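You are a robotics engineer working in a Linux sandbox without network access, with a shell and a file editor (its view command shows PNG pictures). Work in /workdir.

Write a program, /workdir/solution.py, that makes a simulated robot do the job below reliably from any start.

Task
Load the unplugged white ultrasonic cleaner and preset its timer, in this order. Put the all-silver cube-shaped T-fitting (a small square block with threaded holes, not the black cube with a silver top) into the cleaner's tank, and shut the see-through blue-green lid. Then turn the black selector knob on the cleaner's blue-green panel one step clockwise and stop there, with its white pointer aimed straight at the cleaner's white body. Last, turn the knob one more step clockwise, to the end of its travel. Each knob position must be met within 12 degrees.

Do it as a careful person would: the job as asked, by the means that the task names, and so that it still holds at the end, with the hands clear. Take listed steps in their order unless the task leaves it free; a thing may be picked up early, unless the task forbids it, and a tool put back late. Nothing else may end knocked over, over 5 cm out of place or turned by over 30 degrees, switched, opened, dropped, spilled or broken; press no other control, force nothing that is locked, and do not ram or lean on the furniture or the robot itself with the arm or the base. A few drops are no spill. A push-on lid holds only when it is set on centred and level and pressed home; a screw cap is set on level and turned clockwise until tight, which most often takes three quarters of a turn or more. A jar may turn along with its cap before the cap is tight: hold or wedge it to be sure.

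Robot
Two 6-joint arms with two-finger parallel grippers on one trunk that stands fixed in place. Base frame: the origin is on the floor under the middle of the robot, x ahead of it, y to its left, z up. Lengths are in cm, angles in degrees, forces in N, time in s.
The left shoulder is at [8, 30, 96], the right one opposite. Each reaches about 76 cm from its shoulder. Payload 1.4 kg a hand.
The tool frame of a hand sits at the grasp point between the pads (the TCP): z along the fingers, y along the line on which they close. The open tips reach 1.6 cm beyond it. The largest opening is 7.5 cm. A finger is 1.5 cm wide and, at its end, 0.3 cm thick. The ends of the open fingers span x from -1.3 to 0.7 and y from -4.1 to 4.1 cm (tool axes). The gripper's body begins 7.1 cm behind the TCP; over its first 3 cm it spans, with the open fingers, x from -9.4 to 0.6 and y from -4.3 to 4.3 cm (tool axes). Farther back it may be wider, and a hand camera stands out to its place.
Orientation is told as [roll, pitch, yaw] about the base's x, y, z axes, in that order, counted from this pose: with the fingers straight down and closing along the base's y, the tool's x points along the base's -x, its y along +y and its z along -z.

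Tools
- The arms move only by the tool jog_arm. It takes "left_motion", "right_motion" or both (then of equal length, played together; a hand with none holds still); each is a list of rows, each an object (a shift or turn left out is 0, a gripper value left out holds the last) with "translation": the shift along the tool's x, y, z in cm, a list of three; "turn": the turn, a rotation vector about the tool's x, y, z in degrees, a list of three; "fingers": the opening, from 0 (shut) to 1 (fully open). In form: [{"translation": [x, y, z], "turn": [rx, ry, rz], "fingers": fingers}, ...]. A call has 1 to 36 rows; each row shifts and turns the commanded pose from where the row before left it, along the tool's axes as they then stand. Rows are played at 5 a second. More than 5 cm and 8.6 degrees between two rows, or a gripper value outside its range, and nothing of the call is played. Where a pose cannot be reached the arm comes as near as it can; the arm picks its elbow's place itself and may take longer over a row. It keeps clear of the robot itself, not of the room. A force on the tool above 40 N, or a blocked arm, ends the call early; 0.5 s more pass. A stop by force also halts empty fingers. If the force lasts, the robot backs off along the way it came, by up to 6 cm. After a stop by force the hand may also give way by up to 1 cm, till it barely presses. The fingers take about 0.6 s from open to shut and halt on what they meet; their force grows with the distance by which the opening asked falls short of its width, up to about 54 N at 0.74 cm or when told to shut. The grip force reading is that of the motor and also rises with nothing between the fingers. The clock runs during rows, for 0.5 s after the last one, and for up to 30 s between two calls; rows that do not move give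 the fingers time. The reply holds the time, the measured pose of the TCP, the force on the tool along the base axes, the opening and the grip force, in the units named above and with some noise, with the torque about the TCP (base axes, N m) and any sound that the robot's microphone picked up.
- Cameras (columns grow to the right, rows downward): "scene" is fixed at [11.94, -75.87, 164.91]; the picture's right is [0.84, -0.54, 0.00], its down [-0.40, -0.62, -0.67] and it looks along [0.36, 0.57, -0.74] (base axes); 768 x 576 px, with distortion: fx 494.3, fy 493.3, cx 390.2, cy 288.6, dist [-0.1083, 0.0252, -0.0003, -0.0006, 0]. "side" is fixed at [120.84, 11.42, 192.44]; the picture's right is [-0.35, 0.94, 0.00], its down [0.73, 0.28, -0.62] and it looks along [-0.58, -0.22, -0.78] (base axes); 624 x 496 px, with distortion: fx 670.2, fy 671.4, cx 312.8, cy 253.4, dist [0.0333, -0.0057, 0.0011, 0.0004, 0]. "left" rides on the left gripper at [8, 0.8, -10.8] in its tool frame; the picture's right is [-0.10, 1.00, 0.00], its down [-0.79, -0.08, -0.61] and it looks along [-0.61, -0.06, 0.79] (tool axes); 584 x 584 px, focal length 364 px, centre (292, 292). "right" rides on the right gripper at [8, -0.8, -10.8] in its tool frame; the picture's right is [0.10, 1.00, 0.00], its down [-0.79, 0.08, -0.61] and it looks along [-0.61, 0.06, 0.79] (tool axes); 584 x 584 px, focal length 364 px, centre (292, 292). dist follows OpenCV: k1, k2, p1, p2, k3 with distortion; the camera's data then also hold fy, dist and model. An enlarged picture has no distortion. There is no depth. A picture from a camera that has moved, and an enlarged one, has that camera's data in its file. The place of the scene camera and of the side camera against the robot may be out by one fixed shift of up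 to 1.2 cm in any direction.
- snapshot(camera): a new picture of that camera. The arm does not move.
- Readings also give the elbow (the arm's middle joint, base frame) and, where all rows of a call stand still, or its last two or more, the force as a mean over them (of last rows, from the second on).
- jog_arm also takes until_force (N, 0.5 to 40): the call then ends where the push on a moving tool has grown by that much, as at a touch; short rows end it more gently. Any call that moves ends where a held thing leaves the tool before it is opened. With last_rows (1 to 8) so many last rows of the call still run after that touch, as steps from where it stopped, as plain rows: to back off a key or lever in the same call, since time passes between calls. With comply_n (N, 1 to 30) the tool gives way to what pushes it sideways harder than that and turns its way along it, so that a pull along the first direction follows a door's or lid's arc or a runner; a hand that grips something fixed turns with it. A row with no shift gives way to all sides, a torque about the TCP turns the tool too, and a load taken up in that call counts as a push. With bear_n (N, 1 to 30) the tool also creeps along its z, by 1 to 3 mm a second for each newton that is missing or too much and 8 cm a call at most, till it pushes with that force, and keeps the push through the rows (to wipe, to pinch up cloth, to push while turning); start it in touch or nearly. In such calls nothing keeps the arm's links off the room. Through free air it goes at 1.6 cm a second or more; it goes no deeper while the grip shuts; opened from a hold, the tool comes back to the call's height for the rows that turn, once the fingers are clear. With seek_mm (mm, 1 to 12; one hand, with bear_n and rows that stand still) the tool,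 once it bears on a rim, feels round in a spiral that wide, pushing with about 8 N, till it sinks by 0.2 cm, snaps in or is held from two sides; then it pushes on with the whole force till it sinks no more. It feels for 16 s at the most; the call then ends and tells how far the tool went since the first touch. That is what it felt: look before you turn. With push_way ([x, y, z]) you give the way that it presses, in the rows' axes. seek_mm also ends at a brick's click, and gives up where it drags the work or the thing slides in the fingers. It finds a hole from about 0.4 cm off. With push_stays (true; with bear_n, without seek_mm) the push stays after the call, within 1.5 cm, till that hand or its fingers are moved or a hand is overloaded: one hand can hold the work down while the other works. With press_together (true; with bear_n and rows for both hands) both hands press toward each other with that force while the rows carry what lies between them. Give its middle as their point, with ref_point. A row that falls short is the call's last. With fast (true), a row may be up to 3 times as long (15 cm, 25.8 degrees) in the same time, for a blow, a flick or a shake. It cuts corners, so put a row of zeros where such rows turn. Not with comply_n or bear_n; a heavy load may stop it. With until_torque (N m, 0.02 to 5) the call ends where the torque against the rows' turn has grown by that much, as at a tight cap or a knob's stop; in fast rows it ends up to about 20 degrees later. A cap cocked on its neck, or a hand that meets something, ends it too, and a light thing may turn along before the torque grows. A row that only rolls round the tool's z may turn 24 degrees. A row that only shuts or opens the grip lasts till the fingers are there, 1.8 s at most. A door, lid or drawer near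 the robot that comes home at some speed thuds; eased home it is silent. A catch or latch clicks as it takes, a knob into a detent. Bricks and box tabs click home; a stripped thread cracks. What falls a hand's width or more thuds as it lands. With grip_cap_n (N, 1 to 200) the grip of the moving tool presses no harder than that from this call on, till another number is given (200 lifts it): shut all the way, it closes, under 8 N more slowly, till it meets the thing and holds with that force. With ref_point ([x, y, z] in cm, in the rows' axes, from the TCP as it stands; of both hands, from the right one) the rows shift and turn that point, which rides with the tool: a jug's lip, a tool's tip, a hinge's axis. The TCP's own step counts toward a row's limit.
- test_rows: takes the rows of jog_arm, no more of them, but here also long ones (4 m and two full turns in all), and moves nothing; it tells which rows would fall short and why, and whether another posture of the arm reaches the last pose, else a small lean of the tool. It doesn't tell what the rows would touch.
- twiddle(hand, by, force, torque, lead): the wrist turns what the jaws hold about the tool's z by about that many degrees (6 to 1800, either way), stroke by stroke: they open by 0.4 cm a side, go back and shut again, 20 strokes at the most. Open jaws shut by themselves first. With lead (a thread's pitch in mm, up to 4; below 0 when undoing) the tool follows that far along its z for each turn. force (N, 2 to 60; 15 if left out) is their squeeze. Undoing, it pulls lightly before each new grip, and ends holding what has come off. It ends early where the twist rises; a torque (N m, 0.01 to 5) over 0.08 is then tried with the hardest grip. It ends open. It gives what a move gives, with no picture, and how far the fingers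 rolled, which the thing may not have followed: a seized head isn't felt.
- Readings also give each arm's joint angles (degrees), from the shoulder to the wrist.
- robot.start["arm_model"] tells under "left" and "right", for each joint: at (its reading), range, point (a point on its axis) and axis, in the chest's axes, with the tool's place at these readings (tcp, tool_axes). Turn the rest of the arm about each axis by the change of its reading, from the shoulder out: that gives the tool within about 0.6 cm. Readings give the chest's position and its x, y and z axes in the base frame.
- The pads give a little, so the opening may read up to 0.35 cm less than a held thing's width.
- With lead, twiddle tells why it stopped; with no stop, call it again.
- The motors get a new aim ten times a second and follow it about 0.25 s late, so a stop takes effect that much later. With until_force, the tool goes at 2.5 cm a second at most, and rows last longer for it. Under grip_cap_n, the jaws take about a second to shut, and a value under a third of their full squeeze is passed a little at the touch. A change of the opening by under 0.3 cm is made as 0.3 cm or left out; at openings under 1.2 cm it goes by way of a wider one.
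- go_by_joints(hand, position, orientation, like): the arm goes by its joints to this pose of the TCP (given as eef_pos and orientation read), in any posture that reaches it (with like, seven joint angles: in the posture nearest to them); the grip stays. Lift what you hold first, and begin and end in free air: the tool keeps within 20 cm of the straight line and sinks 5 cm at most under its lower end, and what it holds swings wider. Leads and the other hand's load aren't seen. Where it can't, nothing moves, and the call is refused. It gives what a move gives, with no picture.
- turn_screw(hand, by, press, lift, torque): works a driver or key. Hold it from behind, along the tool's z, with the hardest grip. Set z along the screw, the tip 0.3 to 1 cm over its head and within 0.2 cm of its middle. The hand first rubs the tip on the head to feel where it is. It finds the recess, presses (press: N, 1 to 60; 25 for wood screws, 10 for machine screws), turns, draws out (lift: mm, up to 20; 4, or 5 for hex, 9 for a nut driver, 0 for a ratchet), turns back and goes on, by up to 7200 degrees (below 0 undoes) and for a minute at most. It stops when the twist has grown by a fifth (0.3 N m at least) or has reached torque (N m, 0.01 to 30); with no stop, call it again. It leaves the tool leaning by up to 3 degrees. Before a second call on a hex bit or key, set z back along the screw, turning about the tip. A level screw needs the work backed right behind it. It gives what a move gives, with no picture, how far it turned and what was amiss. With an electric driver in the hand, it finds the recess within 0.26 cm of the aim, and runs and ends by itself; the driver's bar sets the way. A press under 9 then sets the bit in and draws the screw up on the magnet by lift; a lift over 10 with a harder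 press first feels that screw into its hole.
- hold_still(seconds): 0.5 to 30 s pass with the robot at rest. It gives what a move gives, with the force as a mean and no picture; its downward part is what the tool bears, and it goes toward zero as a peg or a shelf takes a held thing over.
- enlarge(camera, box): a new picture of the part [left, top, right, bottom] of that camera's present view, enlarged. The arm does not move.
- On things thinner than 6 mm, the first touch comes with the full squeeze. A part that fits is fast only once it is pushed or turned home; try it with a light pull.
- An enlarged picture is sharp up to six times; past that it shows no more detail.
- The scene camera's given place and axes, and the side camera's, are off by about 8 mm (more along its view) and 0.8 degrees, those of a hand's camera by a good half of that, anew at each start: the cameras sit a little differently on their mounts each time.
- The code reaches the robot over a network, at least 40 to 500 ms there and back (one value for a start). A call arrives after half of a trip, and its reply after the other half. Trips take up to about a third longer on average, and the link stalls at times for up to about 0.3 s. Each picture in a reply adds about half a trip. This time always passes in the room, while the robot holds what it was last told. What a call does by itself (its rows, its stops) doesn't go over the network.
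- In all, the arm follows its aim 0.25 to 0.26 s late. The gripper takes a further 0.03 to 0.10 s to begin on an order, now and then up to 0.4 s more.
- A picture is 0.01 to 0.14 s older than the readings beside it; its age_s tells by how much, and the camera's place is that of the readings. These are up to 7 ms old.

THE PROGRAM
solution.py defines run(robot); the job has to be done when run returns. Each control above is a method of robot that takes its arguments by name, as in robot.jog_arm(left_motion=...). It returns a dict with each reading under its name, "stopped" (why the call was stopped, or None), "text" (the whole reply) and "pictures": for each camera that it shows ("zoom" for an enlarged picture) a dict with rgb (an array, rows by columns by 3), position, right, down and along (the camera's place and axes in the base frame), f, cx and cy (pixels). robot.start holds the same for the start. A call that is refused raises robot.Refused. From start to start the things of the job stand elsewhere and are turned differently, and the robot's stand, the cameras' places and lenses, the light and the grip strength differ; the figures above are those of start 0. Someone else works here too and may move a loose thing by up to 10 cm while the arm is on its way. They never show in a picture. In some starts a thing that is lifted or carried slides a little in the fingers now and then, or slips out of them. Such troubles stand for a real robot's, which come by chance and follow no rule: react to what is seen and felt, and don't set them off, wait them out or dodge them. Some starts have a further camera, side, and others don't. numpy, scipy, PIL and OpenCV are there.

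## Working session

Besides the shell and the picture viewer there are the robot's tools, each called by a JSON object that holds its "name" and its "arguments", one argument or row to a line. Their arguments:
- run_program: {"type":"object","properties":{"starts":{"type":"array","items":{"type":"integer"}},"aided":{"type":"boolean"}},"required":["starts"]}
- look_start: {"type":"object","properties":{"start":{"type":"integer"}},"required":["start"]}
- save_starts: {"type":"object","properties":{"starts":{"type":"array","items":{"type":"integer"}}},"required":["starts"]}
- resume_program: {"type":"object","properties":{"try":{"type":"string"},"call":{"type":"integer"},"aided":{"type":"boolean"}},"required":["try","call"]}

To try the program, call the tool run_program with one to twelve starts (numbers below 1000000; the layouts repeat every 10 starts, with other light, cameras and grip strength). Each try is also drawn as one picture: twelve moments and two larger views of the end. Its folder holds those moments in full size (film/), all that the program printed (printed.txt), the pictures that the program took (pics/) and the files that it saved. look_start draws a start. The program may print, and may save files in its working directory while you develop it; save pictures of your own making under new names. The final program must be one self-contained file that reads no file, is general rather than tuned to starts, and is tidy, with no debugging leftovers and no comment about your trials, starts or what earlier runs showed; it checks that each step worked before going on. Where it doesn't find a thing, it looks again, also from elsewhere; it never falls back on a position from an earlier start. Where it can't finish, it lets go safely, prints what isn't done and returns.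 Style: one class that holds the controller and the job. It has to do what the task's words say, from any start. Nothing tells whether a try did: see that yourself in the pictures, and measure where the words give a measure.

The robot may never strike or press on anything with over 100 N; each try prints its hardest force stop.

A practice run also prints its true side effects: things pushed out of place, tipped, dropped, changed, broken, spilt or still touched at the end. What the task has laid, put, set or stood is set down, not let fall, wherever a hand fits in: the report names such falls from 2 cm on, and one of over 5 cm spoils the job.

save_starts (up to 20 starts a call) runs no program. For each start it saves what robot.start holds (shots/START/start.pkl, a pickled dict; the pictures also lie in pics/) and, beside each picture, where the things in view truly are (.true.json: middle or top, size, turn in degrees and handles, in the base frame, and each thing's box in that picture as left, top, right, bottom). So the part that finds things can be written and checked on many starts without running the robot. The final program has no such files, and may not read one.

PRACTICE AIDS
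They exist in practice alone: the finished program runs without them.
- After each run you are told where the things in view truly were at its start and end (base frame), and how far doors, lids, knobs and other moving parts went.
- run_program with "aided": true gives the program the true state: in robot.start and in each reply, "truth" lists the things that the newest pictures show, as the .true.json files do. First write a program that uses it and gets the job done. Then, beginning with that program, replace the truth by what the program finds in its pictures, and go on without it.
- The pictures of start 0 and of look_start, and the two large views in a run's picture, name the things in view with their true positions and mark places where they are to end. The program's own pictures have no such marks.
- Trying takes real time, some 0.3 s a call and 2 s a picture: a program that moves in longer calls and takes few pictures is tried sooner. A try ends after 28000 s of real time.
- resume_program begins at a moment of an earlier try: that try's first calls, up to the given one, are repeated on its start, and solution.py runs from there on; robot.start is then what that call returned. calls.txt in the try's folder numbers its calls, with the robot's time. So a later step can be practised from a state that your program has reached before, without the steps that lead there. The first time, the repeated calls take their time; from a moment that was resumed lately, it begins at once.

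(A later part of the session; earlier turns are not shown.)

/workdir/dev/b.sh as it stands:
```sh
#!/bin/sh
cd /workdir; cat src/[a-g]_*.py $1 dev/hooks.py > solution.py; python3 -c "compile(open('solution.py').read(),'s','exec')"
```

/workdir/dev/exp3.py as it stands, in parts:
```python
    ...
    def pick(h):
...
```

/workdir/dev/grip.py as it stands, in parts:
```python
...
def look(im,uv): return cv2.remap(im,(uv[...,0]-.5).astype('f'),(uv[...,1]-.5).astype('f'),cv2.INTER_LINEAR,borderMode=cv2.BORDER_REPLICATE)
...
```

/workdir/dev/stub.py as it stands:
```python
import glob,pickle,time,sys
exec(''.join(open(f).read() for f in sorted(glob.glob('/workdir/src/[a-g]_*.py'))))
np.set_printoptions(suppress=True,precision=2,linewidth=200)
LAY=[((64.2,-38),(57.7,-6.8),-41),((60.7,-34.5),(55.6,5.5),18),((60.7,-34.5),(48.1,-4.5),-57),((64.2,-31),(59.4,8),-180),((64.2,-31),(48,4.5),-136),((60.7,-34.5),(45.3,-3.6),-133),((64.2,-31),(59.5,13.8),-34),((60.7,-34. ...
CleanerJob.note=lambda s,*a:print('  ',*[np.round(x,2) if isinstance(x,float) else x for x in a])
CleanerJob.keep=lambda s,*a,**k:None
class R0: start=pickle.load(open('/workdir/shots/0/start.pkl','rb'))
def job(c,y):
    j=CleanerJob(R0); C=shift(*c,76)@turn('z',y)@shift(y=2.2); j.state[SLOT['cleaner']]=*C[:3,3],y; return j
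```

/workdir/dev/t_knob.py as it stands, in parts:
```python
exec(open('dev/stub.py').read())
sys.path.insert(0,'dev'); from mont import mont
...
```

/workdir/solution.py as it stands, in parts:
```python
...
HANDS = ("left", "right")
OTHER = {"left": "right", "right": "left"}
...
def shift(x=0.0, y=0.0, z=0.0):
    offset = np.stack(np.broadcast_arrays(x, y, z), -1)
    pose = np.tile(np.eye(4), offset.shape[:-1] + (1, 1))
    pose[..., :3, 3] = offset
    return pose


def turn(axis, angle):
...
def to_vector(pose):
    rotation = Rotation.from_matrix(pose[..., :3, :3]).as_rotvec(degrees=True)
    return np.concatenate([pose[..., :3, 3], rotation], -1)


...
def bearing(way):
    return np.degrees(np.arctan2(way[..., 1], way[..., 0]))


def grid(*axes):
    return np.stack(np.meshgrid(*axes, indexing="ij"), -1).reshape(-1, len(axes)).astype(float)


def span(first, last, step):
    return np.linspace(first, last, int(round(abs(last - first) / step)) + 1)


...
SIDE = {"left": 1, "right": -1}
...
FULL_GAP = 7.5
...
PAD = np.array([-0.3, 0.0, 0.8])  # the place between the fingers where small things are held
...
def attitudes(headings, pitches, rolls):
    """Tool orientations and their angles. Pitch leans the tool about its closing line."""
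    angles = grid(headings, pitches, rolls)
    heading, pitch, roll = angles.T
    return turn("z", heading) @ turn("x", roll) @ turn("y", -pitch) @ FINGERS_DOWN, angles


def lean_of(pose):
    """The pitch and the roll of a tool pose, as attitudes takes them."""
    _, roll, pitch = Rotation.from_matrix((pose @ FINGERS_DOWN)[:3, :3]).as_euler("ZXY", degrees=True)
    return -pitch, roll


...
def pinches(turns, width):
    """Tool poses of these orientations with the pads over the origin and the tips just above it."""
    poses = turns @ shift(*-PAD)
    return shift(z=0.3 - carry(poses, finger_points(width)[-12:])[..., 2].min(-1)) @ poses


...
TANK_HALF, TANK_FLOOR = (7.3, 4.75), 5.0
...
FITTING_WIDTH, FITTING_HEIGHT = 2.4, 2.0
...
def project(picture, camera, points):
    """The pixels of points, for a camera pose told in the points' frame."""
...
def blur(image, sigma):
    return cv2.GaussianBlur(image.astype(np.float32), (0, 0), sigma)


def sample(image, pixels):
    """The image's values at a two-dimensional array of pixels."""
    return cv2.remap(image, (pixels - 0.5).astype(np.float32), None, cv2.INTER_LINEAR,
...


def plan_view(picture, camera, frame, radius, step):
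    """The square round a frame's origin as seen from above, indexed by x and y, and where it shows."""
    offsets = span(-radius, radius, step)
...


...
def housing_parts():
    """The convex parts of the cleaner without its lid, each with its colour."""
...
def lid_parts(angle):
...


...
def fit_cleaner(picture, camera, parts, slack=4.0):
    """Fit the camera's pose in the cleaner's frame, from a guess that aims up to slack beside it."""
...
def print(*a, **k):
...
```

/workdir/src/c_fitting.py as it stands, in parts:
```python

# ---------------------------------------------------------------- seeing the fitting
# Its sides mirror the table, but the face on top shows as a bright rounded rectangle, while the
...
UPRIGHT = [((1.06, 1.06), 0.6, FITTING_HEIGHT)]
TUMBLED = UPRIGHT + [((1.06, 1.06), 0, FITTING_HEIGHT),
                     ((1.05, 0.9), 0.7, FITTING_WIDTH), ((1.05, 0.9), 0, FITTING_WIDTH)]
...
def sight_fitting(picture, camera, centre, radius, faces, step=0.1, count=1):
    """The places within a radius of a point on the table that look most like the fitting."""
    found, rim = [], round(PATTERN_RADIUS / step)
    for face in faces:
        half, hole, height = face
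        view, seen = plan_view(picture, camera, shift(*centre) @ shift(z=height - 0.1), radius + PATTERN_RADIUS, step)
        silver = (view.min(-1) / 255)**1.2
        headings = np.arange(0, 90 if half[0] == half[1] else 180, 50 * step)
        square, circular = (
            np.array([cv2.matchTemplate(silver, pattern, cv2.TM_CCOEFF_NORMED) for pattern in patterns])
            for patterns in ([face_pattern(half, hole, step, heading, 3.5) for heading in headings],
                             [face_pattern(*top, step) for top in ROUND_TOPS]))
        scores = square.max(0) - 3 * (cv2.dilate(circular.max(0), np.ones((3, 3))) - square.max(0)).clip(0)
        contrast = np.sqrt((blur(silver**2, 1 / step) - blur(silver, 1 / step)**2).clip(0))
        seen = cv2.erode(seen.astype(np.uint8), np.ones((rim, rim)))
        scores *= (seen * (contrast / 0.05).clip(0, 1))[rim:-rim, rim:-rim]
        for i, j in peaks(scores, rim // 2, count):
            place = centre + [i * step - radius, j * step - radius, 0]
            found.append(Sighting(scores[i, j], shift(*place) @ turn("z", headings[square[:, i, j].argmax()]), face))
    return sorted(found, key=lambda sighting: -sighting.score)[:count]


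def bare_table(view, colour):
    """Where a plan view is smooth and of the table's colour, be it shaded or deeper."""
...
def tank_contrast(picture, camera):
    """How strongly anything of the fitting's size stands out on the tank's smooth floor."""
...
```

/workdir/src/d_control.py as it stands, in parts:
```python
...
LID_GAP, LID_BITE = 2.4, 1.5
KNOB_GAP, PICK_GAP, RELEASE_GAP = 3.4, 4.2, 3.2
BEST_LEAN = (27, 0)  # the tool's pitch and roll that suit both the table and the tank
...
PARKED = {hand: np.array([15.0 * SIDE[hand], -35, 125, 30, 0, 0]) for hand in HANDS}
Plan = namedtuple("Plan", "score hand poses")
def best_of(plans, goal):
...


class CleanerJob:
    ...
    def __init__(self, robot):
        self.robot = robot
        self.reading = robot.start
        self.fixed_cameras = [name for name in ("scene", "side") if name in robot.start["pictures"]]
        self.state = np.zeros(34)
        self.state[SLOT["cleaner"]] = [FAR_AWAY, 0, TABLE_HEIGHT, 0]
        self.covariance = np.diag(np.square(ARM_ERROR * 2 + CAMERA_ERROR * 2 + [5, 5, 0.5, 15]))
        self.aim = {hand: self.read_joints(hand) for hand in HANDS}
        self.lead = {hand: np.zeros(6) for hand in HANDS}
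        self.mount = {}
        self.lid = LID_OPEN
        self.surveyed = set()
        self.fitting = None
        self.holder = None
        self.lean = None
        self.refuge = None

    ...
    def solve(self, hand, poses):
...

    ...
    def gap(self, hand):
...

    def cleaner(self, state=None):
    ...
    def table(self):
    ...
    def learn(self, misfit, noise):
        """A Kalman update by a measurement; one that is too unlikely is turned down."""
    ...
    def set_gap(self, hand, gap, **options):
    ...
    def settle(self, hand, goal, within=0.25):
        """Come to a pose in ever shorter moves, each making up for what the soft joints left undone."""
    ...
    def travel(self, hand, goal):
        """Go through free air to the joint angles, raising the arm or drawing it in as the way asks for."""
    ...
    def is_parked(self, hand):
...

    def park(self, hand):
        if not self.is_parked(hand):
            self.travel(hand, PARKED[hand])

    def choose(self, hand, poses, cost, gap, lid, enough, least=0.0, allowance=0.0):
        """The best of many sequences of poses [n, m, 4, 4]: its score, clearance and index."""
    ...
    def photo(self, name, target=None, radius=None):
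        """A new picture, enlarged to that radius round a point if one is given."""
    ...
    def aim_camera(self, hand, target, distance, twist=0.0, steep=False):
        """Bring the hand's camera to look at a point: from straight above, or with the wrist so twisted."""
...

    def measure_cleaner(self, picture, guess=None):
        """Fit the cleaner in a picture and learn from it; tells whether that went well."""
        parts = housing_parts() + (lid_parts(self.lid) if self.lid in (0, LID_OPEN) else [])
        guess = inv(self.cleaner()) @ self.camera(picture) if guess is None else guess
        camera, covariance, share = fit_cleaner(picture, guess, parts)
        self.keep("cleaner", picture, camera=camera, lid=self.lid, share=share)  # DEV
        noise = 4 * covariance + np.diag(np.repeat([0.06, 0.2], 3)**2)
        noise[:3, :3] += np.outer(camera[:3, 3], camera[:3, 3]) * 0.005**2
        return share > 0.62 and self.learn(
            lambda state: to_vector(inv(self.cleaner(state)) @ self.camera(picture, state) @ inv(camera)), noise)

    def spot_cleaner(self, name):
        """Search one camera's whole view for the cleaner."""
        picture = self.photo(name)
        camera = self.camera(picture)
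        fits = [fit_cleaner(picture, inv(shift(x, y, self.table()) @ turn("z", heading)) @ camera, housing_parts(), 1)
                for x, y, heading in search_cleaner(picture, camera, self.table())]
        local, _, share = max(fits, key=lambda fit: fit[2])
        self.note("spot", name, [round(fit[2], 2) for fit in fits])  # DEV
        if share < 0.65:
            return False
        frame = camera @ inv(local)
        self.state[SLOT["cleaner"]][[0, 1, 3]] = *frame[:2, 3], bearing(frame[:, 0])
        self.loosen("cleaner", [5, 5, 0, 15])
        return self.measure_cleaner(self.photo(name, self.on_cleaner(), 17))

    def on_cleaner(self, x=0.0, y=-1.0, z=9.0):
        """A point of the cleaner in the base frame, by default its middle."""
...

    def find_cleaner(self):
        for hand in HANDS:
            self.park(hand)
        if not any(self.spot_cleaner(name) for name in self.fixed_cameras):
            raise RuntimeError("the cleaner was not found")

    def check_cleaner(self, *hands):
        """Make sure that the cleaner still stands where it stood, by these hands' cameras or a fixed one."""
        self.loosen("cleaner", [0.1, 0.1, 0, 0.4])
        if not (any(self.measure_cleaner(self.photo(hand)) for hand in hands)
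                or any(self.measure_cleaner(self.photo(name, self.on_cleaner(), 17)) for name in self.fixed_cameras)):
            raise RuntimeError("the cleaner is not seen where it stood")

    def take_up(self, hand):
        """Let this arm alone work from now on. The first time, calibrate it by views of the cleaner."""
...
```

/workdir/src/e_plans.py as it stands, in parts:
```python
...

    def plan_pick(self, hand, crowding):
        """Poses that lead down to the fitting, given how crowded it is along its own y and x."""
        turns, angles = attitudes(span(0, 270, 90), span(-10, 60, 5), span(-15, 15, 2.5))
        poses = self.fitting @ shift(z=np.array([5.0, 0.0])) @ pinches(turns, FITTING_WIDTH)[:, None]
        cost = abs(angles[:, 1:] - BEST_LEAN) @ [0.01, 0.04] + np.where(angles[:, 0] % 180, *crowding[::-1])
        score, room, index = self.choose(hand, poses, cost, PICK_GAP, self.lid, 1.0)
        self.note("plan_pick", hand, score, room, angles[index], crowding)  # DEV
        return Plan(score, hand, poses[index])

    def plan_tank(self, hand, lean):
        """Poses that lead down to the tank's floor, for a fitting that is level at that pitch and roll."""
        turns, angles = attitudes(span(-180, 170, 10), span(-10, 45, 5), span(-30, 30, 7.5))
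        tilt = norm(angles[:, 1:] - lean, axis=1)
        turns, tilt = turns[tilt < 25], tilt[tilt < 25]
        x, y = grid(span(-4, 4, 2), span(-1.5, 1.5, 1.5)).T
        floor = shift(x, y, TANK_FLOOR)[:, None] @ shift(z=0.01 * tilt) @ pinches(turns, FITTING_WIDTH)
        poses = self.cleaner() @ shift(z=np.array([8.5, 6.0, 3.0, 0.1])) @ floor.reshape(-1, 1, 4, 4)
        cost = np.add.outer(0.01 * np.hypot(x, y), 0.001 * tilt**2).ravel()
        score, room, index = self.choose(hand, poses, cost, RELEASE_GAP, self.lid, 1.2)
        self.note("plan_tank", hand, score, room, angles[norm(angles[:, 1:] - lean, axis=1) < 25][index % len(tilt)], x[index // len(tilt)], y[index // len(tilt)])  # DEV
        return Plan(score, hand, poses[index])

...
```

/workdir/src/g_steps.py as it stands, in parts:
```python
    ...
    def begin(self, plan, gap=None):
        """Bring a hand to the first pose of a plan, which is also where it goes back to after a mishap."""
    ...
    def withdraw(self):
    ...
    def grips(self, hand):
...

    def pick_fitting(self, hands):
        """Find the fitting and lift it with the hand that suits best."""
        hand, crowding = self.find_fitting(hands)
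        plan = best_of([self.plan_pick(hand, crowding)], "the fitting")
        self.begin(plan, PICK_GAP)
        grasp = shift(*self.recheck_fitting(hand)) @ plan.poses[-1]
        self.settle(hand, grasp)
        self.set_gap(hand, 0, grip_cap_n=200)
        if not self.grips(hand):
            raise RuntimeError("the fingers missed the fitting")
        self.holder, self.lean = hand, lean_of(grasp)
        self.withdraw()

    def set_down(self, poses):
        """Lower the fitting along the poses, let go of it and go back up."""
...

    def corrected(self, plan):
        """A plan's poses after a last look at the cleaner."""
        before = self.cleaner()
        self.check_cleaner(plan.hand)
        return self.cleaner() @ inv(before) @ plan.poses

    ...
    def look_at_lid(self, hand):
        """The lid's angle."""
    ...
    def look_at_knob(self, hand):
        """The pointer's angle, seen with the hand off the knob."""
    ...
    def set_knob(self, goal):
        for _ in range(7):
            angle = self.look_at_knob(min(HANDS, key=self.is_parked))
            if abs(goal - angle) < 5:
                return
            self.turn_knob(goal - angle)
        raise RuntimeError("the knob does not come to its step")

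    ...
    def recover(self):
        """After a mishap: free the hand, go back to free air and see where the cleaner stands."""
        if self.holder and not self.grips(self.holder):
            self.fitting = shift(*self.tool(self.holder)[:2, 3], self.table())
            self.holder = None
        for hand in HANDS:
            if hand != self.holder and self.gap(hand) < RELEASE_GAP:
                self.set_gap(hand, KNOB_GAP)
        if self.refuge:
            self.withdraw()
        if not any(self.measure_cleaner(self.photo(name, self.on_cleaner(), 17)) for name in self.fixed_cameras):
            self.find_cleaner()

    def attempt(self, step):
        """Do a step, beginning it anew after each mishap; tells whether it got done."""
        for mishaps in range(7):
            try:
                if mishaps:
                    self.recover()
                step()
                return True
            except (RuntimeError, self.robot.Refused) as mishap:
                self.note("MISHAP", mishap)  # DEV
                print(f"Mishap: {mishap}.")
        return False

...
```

View /workdir/dev/m0.png

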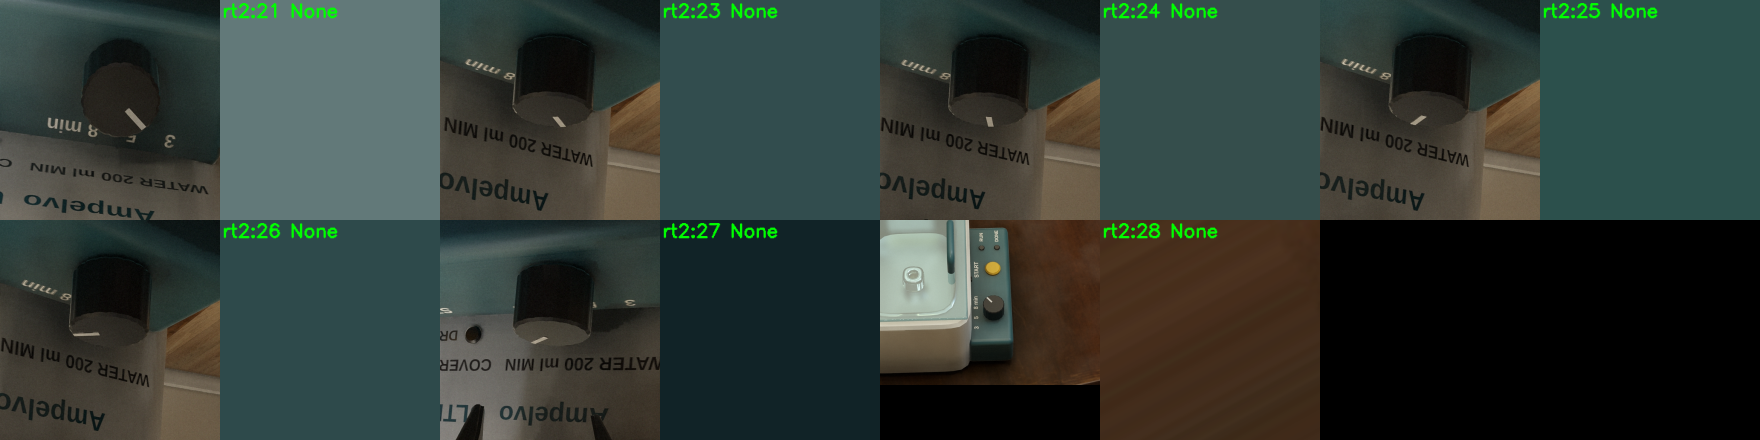

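```bash
cd /workdir && cat > src/f_finding.py <<'E'
    # ------------------------------------------------------------ finding the fitting

    def sight(self, picture, centre, radius, **options):
        return sight_fitting(picture, self.camera(picture), centre, radius, self.faces, **options)

    def leads(self):
        """Poses on the table that are worth a close look for the fitting, the likeliest first."""
        if self.fitting is not None:
            yield self.fitting
        self.park(*HANDS)
        ranked = []
        for name in self.fixed_cameras:
            picture = self.photo(name)
            first = self.first_views.setdefault(name, picture)
            brighter = (blur(picture["rgb"], 2) - blur(first["rgb"], 2)).min(-1)
            for score, pose, _ in self.sight(picture, np.array([50, 0, self.table()]), 65, step=0.2, count=40):
                pixel = project(picture, self.camera(picture), pose[None, None, :3, 3] + [0, 0, FITTING_HEIGHT])
                ranked.append((score + 0.2 * (sample(brighter, pixel).item() > 25), pose))
        yield from (pose for _, pose in sorted(ranked, key=lambda lead: -lead[0])[:8])
        near = (self.cleaner() if self.fitting is None else self.fitting)[:2, 3]
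        sweep = grid(span(36, 72, 12), span(-48, 48, 12))
        yield from shift(*sweep[np.argsort(norm(sweep - near, axis=1))].T, self.table())

    def find_fitting(self, favour):
        """Find the fitting and plan its pick, with the hand that suits best after each one's favour."""
        searched = []
        for lead in self.leads():
            place = lead[:3, 3]
            score, hand = max((self.plan_pick(hand, lead).score + favour[hand], hand) for hand in HANDS)
            if score == -np.inf or any(norm(place - other) < 5 for other in searched):
                continue
            searched.append(place)
            self.take_up(hand)
            self.set_gap(hand, FULL_GAP)
            self.aim_camera(hand, place, 24, steep=True)
            looks = []
            for _, pose, _ in self.sight(self.photo(hand), np.append(place[:2], self.table()), 12, count=3):
                picture = self.photo(hand, pose[:3, 3] + [0, 0, FITTING_HEIGHT], 6)
                looks.append((self.sight(picture, pose[:3, 3], 1)[0], picture))
                self.keep("tee", picture, score=looks[-1][0].score, at=looks[-1][0].pose[:3, 3], face=TUMBLED.index(looks[-1][0].face), yaw=bearing(looks[-1][0].pose[:, 0]))  # DEV
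                if looks[-1][0].score > 0.89:
                    break
            (score, pose, face), picture = max(looks, key=lambda look: look[0].score)
            if score > 0.84:
                self.fitting, self.faces = pose, [face]
                return best_of([self.plan_pick(hand, pose, self.crowding(picture))], "the fitting")
        self.faces = TUMBLED
        raise RuntimeError("the fitting was not found")

    def crowding(self, picture):
        """How much is in the fingers' way, for closing along the fitting's y and along its x."""
        step, radius = 0.15, 4.5
        view, _ = plan_view(picture, self.camera(picture), self.fitting @ shift(z=1.3), radius, step)
        self.table_colour = np.median(view[view.min(-1) < np.percentile(view.min(-1), 70)], axis=0)
        taken = ~bare_table(view, self.table_colour)
        x, y = abs(np.indices(taken.shape) * step - radius)
        fingers = (x < 1.2) & (y > 1.6) & (y < PICK_GAP / 2 + 1)
        return 4 * taken[fingers].mean(), 4 * taken[fingers.T].mean()

    def recheck_fitting(self, hand):
        """Look at the fitting on the way down; gives the shift by which it lies beside its known place."""
        before = self.fitting[:3, 3]
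        picture = self.photo(hand, before + [0, 0, FITTING_HEIGHT], 4.5)
        score, pose, _ = self.sight(picture, before, 1.6)[0]
        self.keep("near", picture, score=score, off=pose[:3, 3] - before)  # DEV
        if score < 0.6:
            raise RuntimeError("the fitting is no longer where it lay")
        ray = pose[:3, 3] + [0, 0, FITTING_HEIGHT] - self.camera(picture)[:3, 3]
        error = pose[:3, 3] - before
        correction = shift(*error - ray * (ray @ error) / (ray @ ray))
        self.fitting = correction @ self.fitting
        return correction

    def find_free_spots(self, hand):
        """Bare places on the table, about midway between the fitting and the cleaner."""
        step, radius = 0.3, 15
        for nearer in (8, 16, 0):
            middle = np.append((self.fitting + self.cleaner())[:2, 3] / 2 - [nearer, 0], self.table())
            self.aim_camera(hand, middle, 30)
            picture = self.photo(hand)
            view, seen = plan_view(picture, self.camera(picture), shift(*middle), radius, step)
            bare = cv2.medianBlur((bare_table(view, self.table_colour) & seen).astype(np.uint8), 3)
            room = step * cv2.distanceTransform(np.pad(bare[1:-1, 1:-1], 1), cv2.DIST_L2, 5)[::8, ::8]
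            self.keep("spots", picture, room=room.max(), middle=middle, bare=bare, view=view)  # DEV
            if room.max() > 3.5:
                return middle[:2] - radius + 8 * step * np.argwhere(room > max(3.5, 0.7 * room.max()))
        raise RuntimeError("no free place is seen on the table")

    def tank_is_loaded(self):
        hand, floor = self.working_hand(), self.on_cleaner(0, 0, TANK_FLOOR)
        for twist in (0, -70, 70):
            self.aim_camera(hand, floor, 24, twist, steep=True)
            self.check_cleaner(hand)
            picture = self.photo(hand, floor, 9)
            contrast = tank_contrast(picture, inv(self.cleaner()) @ self.camera(picture))
            self.keep("tank", picture, contrast=contrast * 10)  # DEV
            if contrast > 0.11:
                return True
        return False

E
python3 - <<'E'
import re
def sub(f,a,b):
    s=open(f).read(); assert s.count(a)==1,(f,a,s.count(a)); open(f,'w').write(s.replace(a,b))
def between(f,a,b,new):
    s=open(f).read(); i=s.index(a); j=s.index(b,i) if b else len(s); open(f,'w').write(s[:i]+new+s[j:])
f='src/c_fitting.py'
sub(f,'''    return sorted(found, key=lambda sighting: -sighting.score)[:count]
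''','''    found.sort(key=lambda sighting: -sighting.score)
    places = np.array([sighting.pose[:2, 3] for sighting in found])
    return [found[i] for i, place in enumerate(places) if (norm(places[:i] - place, axis=1) > 1.2).all()][:count]
''')
f='src/e_plans.py'
between(f,'    def plan_pick','    def plan_tank','''    def plan_pick(self, hand, fitting, crowding=(0, 0)):
        """Poses that lead down to a fitting, given how crowded it is along its own y and x."""
        turns, angles = attitudes(span(0, 270, 90), span(-10, 60, 5), span(-15, 15, 2.5))
        poses = fitting @ shift(z=np.array([5.0, 0.0])) @ pinches(turns, FITTING_WIDTH)[:, None]
        cost = abs(angles[:, 1:] - BEST_LEAN) @ [0.01, 0.04] + np.where(angles[:, 0] % 180, *crowding[::-1])
        score, room, index = self.choose(hand, poses, cost, PICK_GAP, self.lid, 1.0)
        if crowding != (0, 0): self.note("plan_pick", hand, score, room, angles[index], np.array(crowding))  # DEV
        return Plan(score, hand, poses[index])

    def plan_handover(self, hand, spot):
        """Poses that lead the held fitting down to a spot, scored also by how well the other hand gets there."""
        grasp = self.pick.poses[-1]
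        turns = turn("z", span(-180, 170, 10)) @ shift(*-grasp[:3, 3]) @ grasp
        poses = shift(*spot, self.table() + np.array([5.0, 0.1])) @ pinches(turns, FITTING_WIDTH)[:, None]
        cost = 0.004 * abs(self.solve(hand, poses[:, -1])[:, -1])
        score, _, index = self.choose(hand, poses, cost, RELEASE_GAP, self.lid, 1.0)
        fitting = shift(*spot, self.table()) @ turn("z", bearing(turns[index, :, 1]))
        aloof = min(norm(spot - self.on_cleaner()[:2]), 25)
        return Plan(score + self.plan_pick(OTHER[hand], fitting).score + 0.02 * aloof, hand, poses[index])

''')
f='src/d_control.py'
sub(f,'''        self.fitting = None
        self.holder = None
        self.lean = None
''','''        self.first_views = {}
        self.table_colour = None
        self.free_spots = None
        self.faces = UPRIGHT
        self.fitting = None
        self.pick = None
        self.holder = None
''')
sub(f,"KNOB_GAP, PICK_GAP, RELEASE_GAP = 3.4, 4.2, 3.2","KNOB_GAP, PICK_GAP, RELEASE_GAP = 3.4, 3.7, 3.2")
sub(f,'''    def park(self, hand):
        if not self.is_parked(hand):
            self.travel(hand, PARKED[hand])
''','''    def working_hand(self):
        return min(HANDS, key=self.is_parked)

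    def park(self, *hands):
        for hand in hands:
            if not self.is_parked(hand):
                self.travel(hand, PARKED[hand])
''')
between(f,'    def measure_cleaner','    def spot_cleaner','''    def measure_cleaner(self, picture):
        """Fit the cleaner in a picture and learn from it; tells whether that went well."""
        for parts in (housing_parts() + lid_parts(self.lid), housing_parts()):
            camera, covariance, share = fit_cleaner(picture, inv(self.cleaner()) @ self.camera(picture), parts)
            self.keep("cleaner", picture, camera=camera, lid=self.lid, share=share)  # DEV
            if share > 0.62:
                noise = 4 * covariance + np.diag(np.repeat([0.06, 0.2], 3)**2)
                noise[:3, :3] += np.outer(camera[:3, 3], camera[:3, 3]) * 0.005**2
                return self.learn(
                    lambda state: to_vector(inv(self.cleaner(state)) @ self.camera(picture, state) @ inv(camera)), noise)
        return False

''')
between(f,'    def find_cleaner','    def check_cleaner','''    def find_cleaner(self):
        """Search with all cameras, then again with each arm swung to both sides."""
        self.park(*HANDS)
        if any(self.spot_cleaner(name) for name in [*self.fixed_cameras, *HANDS]):
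            return
        for hand in HANDS:
            for swing in (-40, 30):
                self.travel(hand, PARKED[hand] + [swing * SIDE[hand], 0, 0, 0, 0, 0])
                if any(self.spot_cleaner(name) for name in [hand, *self.fixed_cameras]):
                    return
            self.park(hand)
        raise RuntimeError("the cleaner was not found")

''')
f='src/g_steps.py'
between(f,'    def pick_fitting','    def corrected','''    def pick_fitting(self, able, favour):
        """Find the fitting and lift it, favouring the hands that are able to reach into the tank."""
        plan = self.find_fitting({hand: favour * (hand in able) for hand in HANDS})
        _, hand, poses = plan
        if hand not in able and self.free_spots is None:
            self.free_spots = self.find_free_spots(hand)
        self.begin(plan, PICK_GAP)
        for height in (2.4, 0):
            poses = self.recheck_fitting(hand) @ poses
            self.settle(hand, shift(z=height) @ poses[-1])
        self.keep("last", self.photo(hand, self.fitting[:3, 3], 4.5))  # DEV
        self.refuge, self.faces = (hand, poses[0]), TUMBLED
        self.set_gap(hand, 0, grip_cap_n=200)
        if not self.grips(hand):
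            raise RuntimeError("the fingers missed the fitting")
        self.holder, self.pick = hand, plan._replace(poses=poses)
        self.withdraw()

    def set_down(self, pose):
        """Lower the fitting to a pose of the tool, let go of it and go back up."""
        hand = self.holder
        self.settle(hand, pose, 0.35)
        if not self.grips(hand):
            raise RuntimeError("the fitting left the fingers")
        self.set_gap(hand, max(RELEASE_GAP, self.gap(hand) + 0.7))
        self.let_go()
        self.withdraw()

    def let_go(self):
        """Note that the fitting has left the hand and lies about under it."""
        tool = self.tool(self.holder) @ shift(*PAD)
        self.holder, self.fitting = None, shift(*tool[:2, 3], self.table()) @ turn("z", bearing(tool[:, 1]))

    def load_tank(self):
        if self.pick and not self.holder and norm((self.fitting - self.cleaner())[:2, 3]) < 14 and self.tank_is_loaded():
            return
        reach = {hand: self.plan_tank(hand, BEST_LEAN).score for hand in HANDS}
        able = [hand for hand in HANDS if reach[hand] >= min(0.4, max(reach.values()) - 0.15)]
        if not self.holder:
            self.pick_fitting(able, 0.25)
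        if self.holder not in able and self.free_spots is not None:
            plan = best_of((self.plan_handover(self.holder, spot) for spot in self.free_spots), "the free place")
            self.note("handover", plan.score, plan.poses[-1, :3, 3], len(self.free_spots))  # DEV
            self.begin(plan)
            self.set_down(plan.poses[-1])
            self.pick_fitting(able, 9)
        plan = best_of([self.plan_tank(self.holder, lean_of(self.pick.poses[-1]))], "the tank")
        self.begin(plan)
        self.set_down(self.corrected(plan)[-1])
        if not self.tank_is_loaded():
            raise RuntimeError("the fitting is not seen in the tank")

''')
sub(f,'''        self.withdraw()
        self.lid = self.look_at_lid(hand)
''','''        self.lid = 0
        self.withdraw()
        self.lid = self.look_at_lid(hand)
''')
sub(f,"self.look_at_knob(min(HANDS, key=self.is_parked))","self.look_at_knob(self.working_hand())")
sub(f,'''            self.fitting = shift(*self.tool(self.holder)[:2, 3], self.table())
            self.holder = None
''','''            self.let_go()
''')
sub(f,'''    def attempt(self, step):''','''    def stand_clear(self):
        """Put the fitting back if it is still held, and raise both arms."""
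        if self.holder:
            self.begin(self.pick)
            self.set_down(self.pick.poses[-1])
        self.park(*HANDS)

    def attempt(self, step):''')
sub(f,'''        for hand in HANDS:
            self.park(hand)


def run''','''        self.attempt(self.stand_clear)


def run''')
open('dev/ed.py','w').write('''def sub(f,a,b):
    s=open(f).read(); assert s.count(a)==1,(f,a,s.count(a)); open(f,'w').write(s.replace(a,b))
def between(f,a,b,new):
    s=open(f).read(); i=s.index(a); j=s.index(b,i) if b else len(s); open(f,'w').write(s[:i]+new+s[j:])
A,B,C,D,E,F,G=['/workdir/src/'+n+'.py' for n in 'a_geometry b_vision c_fitting d_control e_plans f_finding g_steps'.split()]
''')
E
tail -c 200 src/g_steps.py; dev/b.sh; python3 -m pyflakes solution.py 2>&1 | head; cat > dev/t_p.py <<'E'
exec(open('dev/stub.py').read())
for n in (3,6,8):
    t,c,y=LAY[n]; j=job(c,y); j.fitting=shift(*t,76)@turn('z',53); j.pick=j.plan_pick('right',j.fitting,(0,1))
    t0=time.time(); S=grid(span(44,60,4),span(-20,-4,4)); P=[j.plan_handover('right',s) for s in S]
    print(np.array([p.score for p in P]).reshape(5,5),time.time()-t0)
E
python3 dev/t_p.py
```

```text
        break
        else:
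            print("The fitting is in the tank, the lid is shut and the timer is set.")
        self.attempt(self.stand_clear)


def run(robot):
    CleanerJob(robot).run()
python3.13: No module named pyflakes
   plan_pick right 0.82 2.05 [ 0.  35.  -2.5] [0 1]
[[2.13 2.46 2.46 2.39 2.35]
 [1.79 2.2  2.41 2.18 1.04]
 [-inf 1.26 1.82 1.76 -inf]
 [-inf -inf -inf -inf -inf]
 [-inf -inf -inf -inf -inf]] 0.41673707962036133
   plan_pick right 0.82 2.05 [ 0.  35.  -2.5] [0 1]
[[2.13 2.46 2.47 2.47 2.47]
 [1.79 2.2  2.47 2.46 2.42]
 [-inf 1.77 2.31 2.4  2.37]
 [-inf -inf 1.77 2.08 1.89]
 [-inf -inf -inf -inf 1.42]] 0.32811689376831055
   plan_pick right 0.52 2.05 [  0.  35. -10.] [0 1]
[[2.14 2.45 2.48 2.46 2.43]
 [1.78 2.21 2.46 2.44 2.36]
 [-inf 1.78 2.3  2.35 2.32]
 [-inf -inf 0.81 1.6  1.84]
 [-inf -inf -inf -inf 1.34]] 0.24482989311218262
```

```bash
cd /workdir && sed -i 's/for nearer in (8, 16, 0)/for nearer in (13, 20, 5)/' src/f_finding.py && dev/b.sh
```

```text
(no output)
```

{"name": "run_program", "arguments": {
  "starts": [14,16],
  "aided": true
}}

```text
start 14: the program ran to its end; ended at 177 s after 99 calls; force stops 0; side effects: none; picture: runs/012_start14/film.png
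truly, at the start (base frame, cm): tee fitting middle [64.2, -31.0, 77.0], turned -127.0 degrees; ultrasonic cleaner middle [48.0, 4.5, 81.4], turned -136.0 degrees; cleaner lid middle [55.6, -3.4, 93.7], turned to 105.0 degrees (shut 0.0, open 105.0); cleaner timer dial middle [46.1, 12.1, 81.9], turned to -50.0 degrees (shut -50.0, open 50.0); fitting collar middle [46.7, -31.6, 77.6], turned -135.0 degrees; barbed fitting middle [46.7, -31.6, 77.1], turned -135.0 degrees; fitting collar middle [48.1, -29.0, 77.4], turned -63.0 degrees; hose fitting middle [48.1, -29.0, 76.9], turned -63.0 degrees; zip bag middle [45.3, -37.7, 76.4], turned -135.0 degrees; zip bag middle [40.7, -39.5, 76.6], turned -136.0 degrees; fitting collar middle [49.8, -30.8, 77.4], turned -35.0 degrees; fitting collar middle [50.0, -27.0, 77.4], turned -61.0 degrees; hose fitting middle [49.8, -30.8, 76.9], turned -35.0 degrees; zip bag middle [42.2, -43.5, 77.0], turned -139.0 degrees; hose fitting middle [50.0, -27.0, 76.9], turned -61.0 degrees; fitting collar middle [51.6, -28.7, 77.4], turned -33.0 degrees
truly, at the end (base frame, cm): tee fitting middle [51.1, 4.4, 82.0], turned -124.0 degrees; ultrasonic cleaner middle [48.0, 4.5, 81.4], turned -136.0 degrees; cleaner lid middle [49.5, 3.0, 87.3], turned to -0.0 degrees (shut 0.0, open 105.0); cleaner timer dial middle [46.1, 12.1, 81.9], turned to 49.2 degrees (shut -50.0, open 50.0); zip bag middle [40.7, -39.5, 76.6], turned -136.0 degrees; zip bag middle [39.5, -43.7, 76.5], turned -135.0 degrees; zip bag middle [42.2, -43.5, 77.0], turned -139.0 degrees; zip bag middle [37.3, -45.2, 76.4], turned -135.0 degrees; zip bag middle [43.5, -42.3, 76.6], turned -135.0 degrees; zip bag middle [45.3, -37.7, 76.4], turned -135.0 degrees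; fitting collar middle [46.7, -31.6, 77.6], turned -135.0 degrees; barbed fitting middle [46.7, -31.6, 77.1], turned -135.0 degrees; fitting collar middle [48.1, -29.0, 77.4], turned -63.0 degrees; fitting collar middle [49.8, -30.8, 77.4], turned -35.0 degrees; hose fitting middle [48.1, -29.0, 76.9], turned -63.0 degrees; fitting collar middle [51.2, -43.6, 77.6], turned 175.0 degrees
truly, parts that move: cleaner lid turns from 0 (shut) to 105 (open) degrees: 105 at the start, -0 to 105 on the way, -0 at the end; cleaner timer dial turns from -50 (shut) to 50 (open) degrees: -50 at the start, -50 to 49.4 on the way, 49.2 at the end; cleaner start button slides from 0 (shut) to 2 (open) mm: -0 at the start, -0 to -0 on the way, -0 at the end; elbow fitting swivel turns from 0 (shut) to 360 (open) degrees: -0 at the start, -0 to -0 on the way, -0 at the end; elbow fitting swivel turns from 0 (shut) to 360 (open) degrees: -0 at the start, -0 to -0 on the way, -0 at the end; angled fitting swivel turns from 0 (shut) to 360 (open) degrees: 0 at the start, 0 to 0 on the way, 0 at the end; angled fitting swivel turns from 0 (shut) to 360 (open) degrees: 0 at the start, 0 to 0 on the way, 0 at the end; angled fitting swivel turns from 0 (shut) to 360 (open) degrees: 0 at the start, 0 to 0 on the way, 0 at the end
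The fitting is in the tank, the lid is shut and the timer is set.

start 16: the program ran to its end; ended at 239 s after 126 calls; force stops 0; side effects: none; picture: runs/012_start16/film.png
truly, at the start (base frame, cm): tee fitting middle [64.2, -31.0, 77.0], turned -127.0 degrees; ultrasonic cleaner middle [59.5, 13.8, 81.4], turned -34.0 degrees; cleaner lid middle [65.7, 22.9, 93.7], turned to 105.0 degrees (shut 0.0, open 105.0); cleaner timer dial middle [52.4, 10.4, 81.9], turned to -50.0 degrees (shut -50.0, open 50.0); fitting collar middle [46.7, -31.6, 77.6], turned -135.0 degrees; barbed fitting middle [46.7, -31.6, 77.1], turned -135.0 degrees; fitting collar middle [48.1, -29.0, 77.4], turned -63.0 degrees; hose fitting middle [48.1, -29.0, 76.9], turned -63.0 degrees; zip bag middle [45.3, -37.7, 76.4], turned -135.0 degrees; fitting collar middle [49.8, -30.8, 77.4], turned -35.0 degrees; zip bag middle [40.7, -39.5, 76.6], turned -136.0 degrees; fitting collar middle [50.0, -27.0, 77.4], turned -61.0 degrees; hose fitting middle [49.8, -30.8, 76.9], turned -35.0 degrees; zip bag middle [42.2, -43.5, 77.0], turned -139.0 degrees; hose fitting middle [50.0, -27.0, 76.9], turned -61.0 degrees; fitting collar middle [51.6, -28.7, 77.4], turned -33.0 degrees
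truly, at the end (base frame, cm): tee fitting middle [61.2, 15.6, 82.0], turned -121.0 degrees; ultrasonic cleaner middle [59.5, 13.8, 81.4], turned -34.0 degrees; cleaner lid middle [60.7, 15.6, 87.3], turned to -0.0 degrees (shut 0.0, open 105.0); cleaner timer dial middle [52.4, 10.4, 81.9], turned to 49.0 degrees (shut -50.0, open 50.0); zip bag middle [40.7, -39.5, 76.6], turned -136.0 degrees; zip bag middle [42.2, -43.5, 77.0], turned -139.0 degrees; zip bag middle [39.5, -43.7, 76.5], turned -135.0 degrees; zip bag middle [43.5, -42.3, 76.6], turned -135.0 degrees; zip bag middle [45.3, -37.7, 76.4], turned -135.0 degrees; zip bag middle [37.3, -45.2, 76.4], turned -135.0 degrees; fitting collar middle [46.7, -31.6, 77.6], turned -135.0 degrees; barbed fitting middle [46.7, -31.6, 77.1], turned -135.0 degrees; fitting collar middle [48.1, -29.0, 77.4], turned -63.0 degrees; fitting collar middle [49.8, -30.8, 77.4], turned -35.0 degrees; fitting collar middle [51.2, -43.6, 77.6], turned 175.0 degrees; hose fitting middle [48.1, -29.0, 76.9], turned -63.0 degrees
truly, parts that move: cleaner lid turns from 0 (shut) to 105 (open) degrees: 105 at the start, -0 to 105 on the way, -0 at the end; cleaner timer dial turns from -50 (shut) to 50 (open) degrees: -50 at the start, -50 to 49 on the way, 49 at the end; cleaner start button slides from 0 (shut) to 2 (open) mm: -0 at the start, -0 to -0 on the way, -0 at the end; elbow fitting swivel turns from 0 (shut) to 360 (open) degrees: -0 at the start, -0 to -0 on the way, -0 at the end; elbow fitting swivel turns from 0 (shut) to 360 (open) degrees: -0 at the start, -0 to -0 on the way, -0 at the end; elbow fitting swivel turns from 0 (shut) to 360 (open) degrees: -0 at the start, -0 to -0 on the way, -0 at the end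; elbow fitting swivel turns from 0 (shut) to 360 (open) degrees: -0 at the start, -0 to -0 on the way, -0 at the end; angled fitting swivel turns from 0 (shut) to 360 (open) degrees: 0 at the start, 0 to 0 on the way, 0 at the end
The fitting is in the tank, the lid is shut and the timer is set.
```

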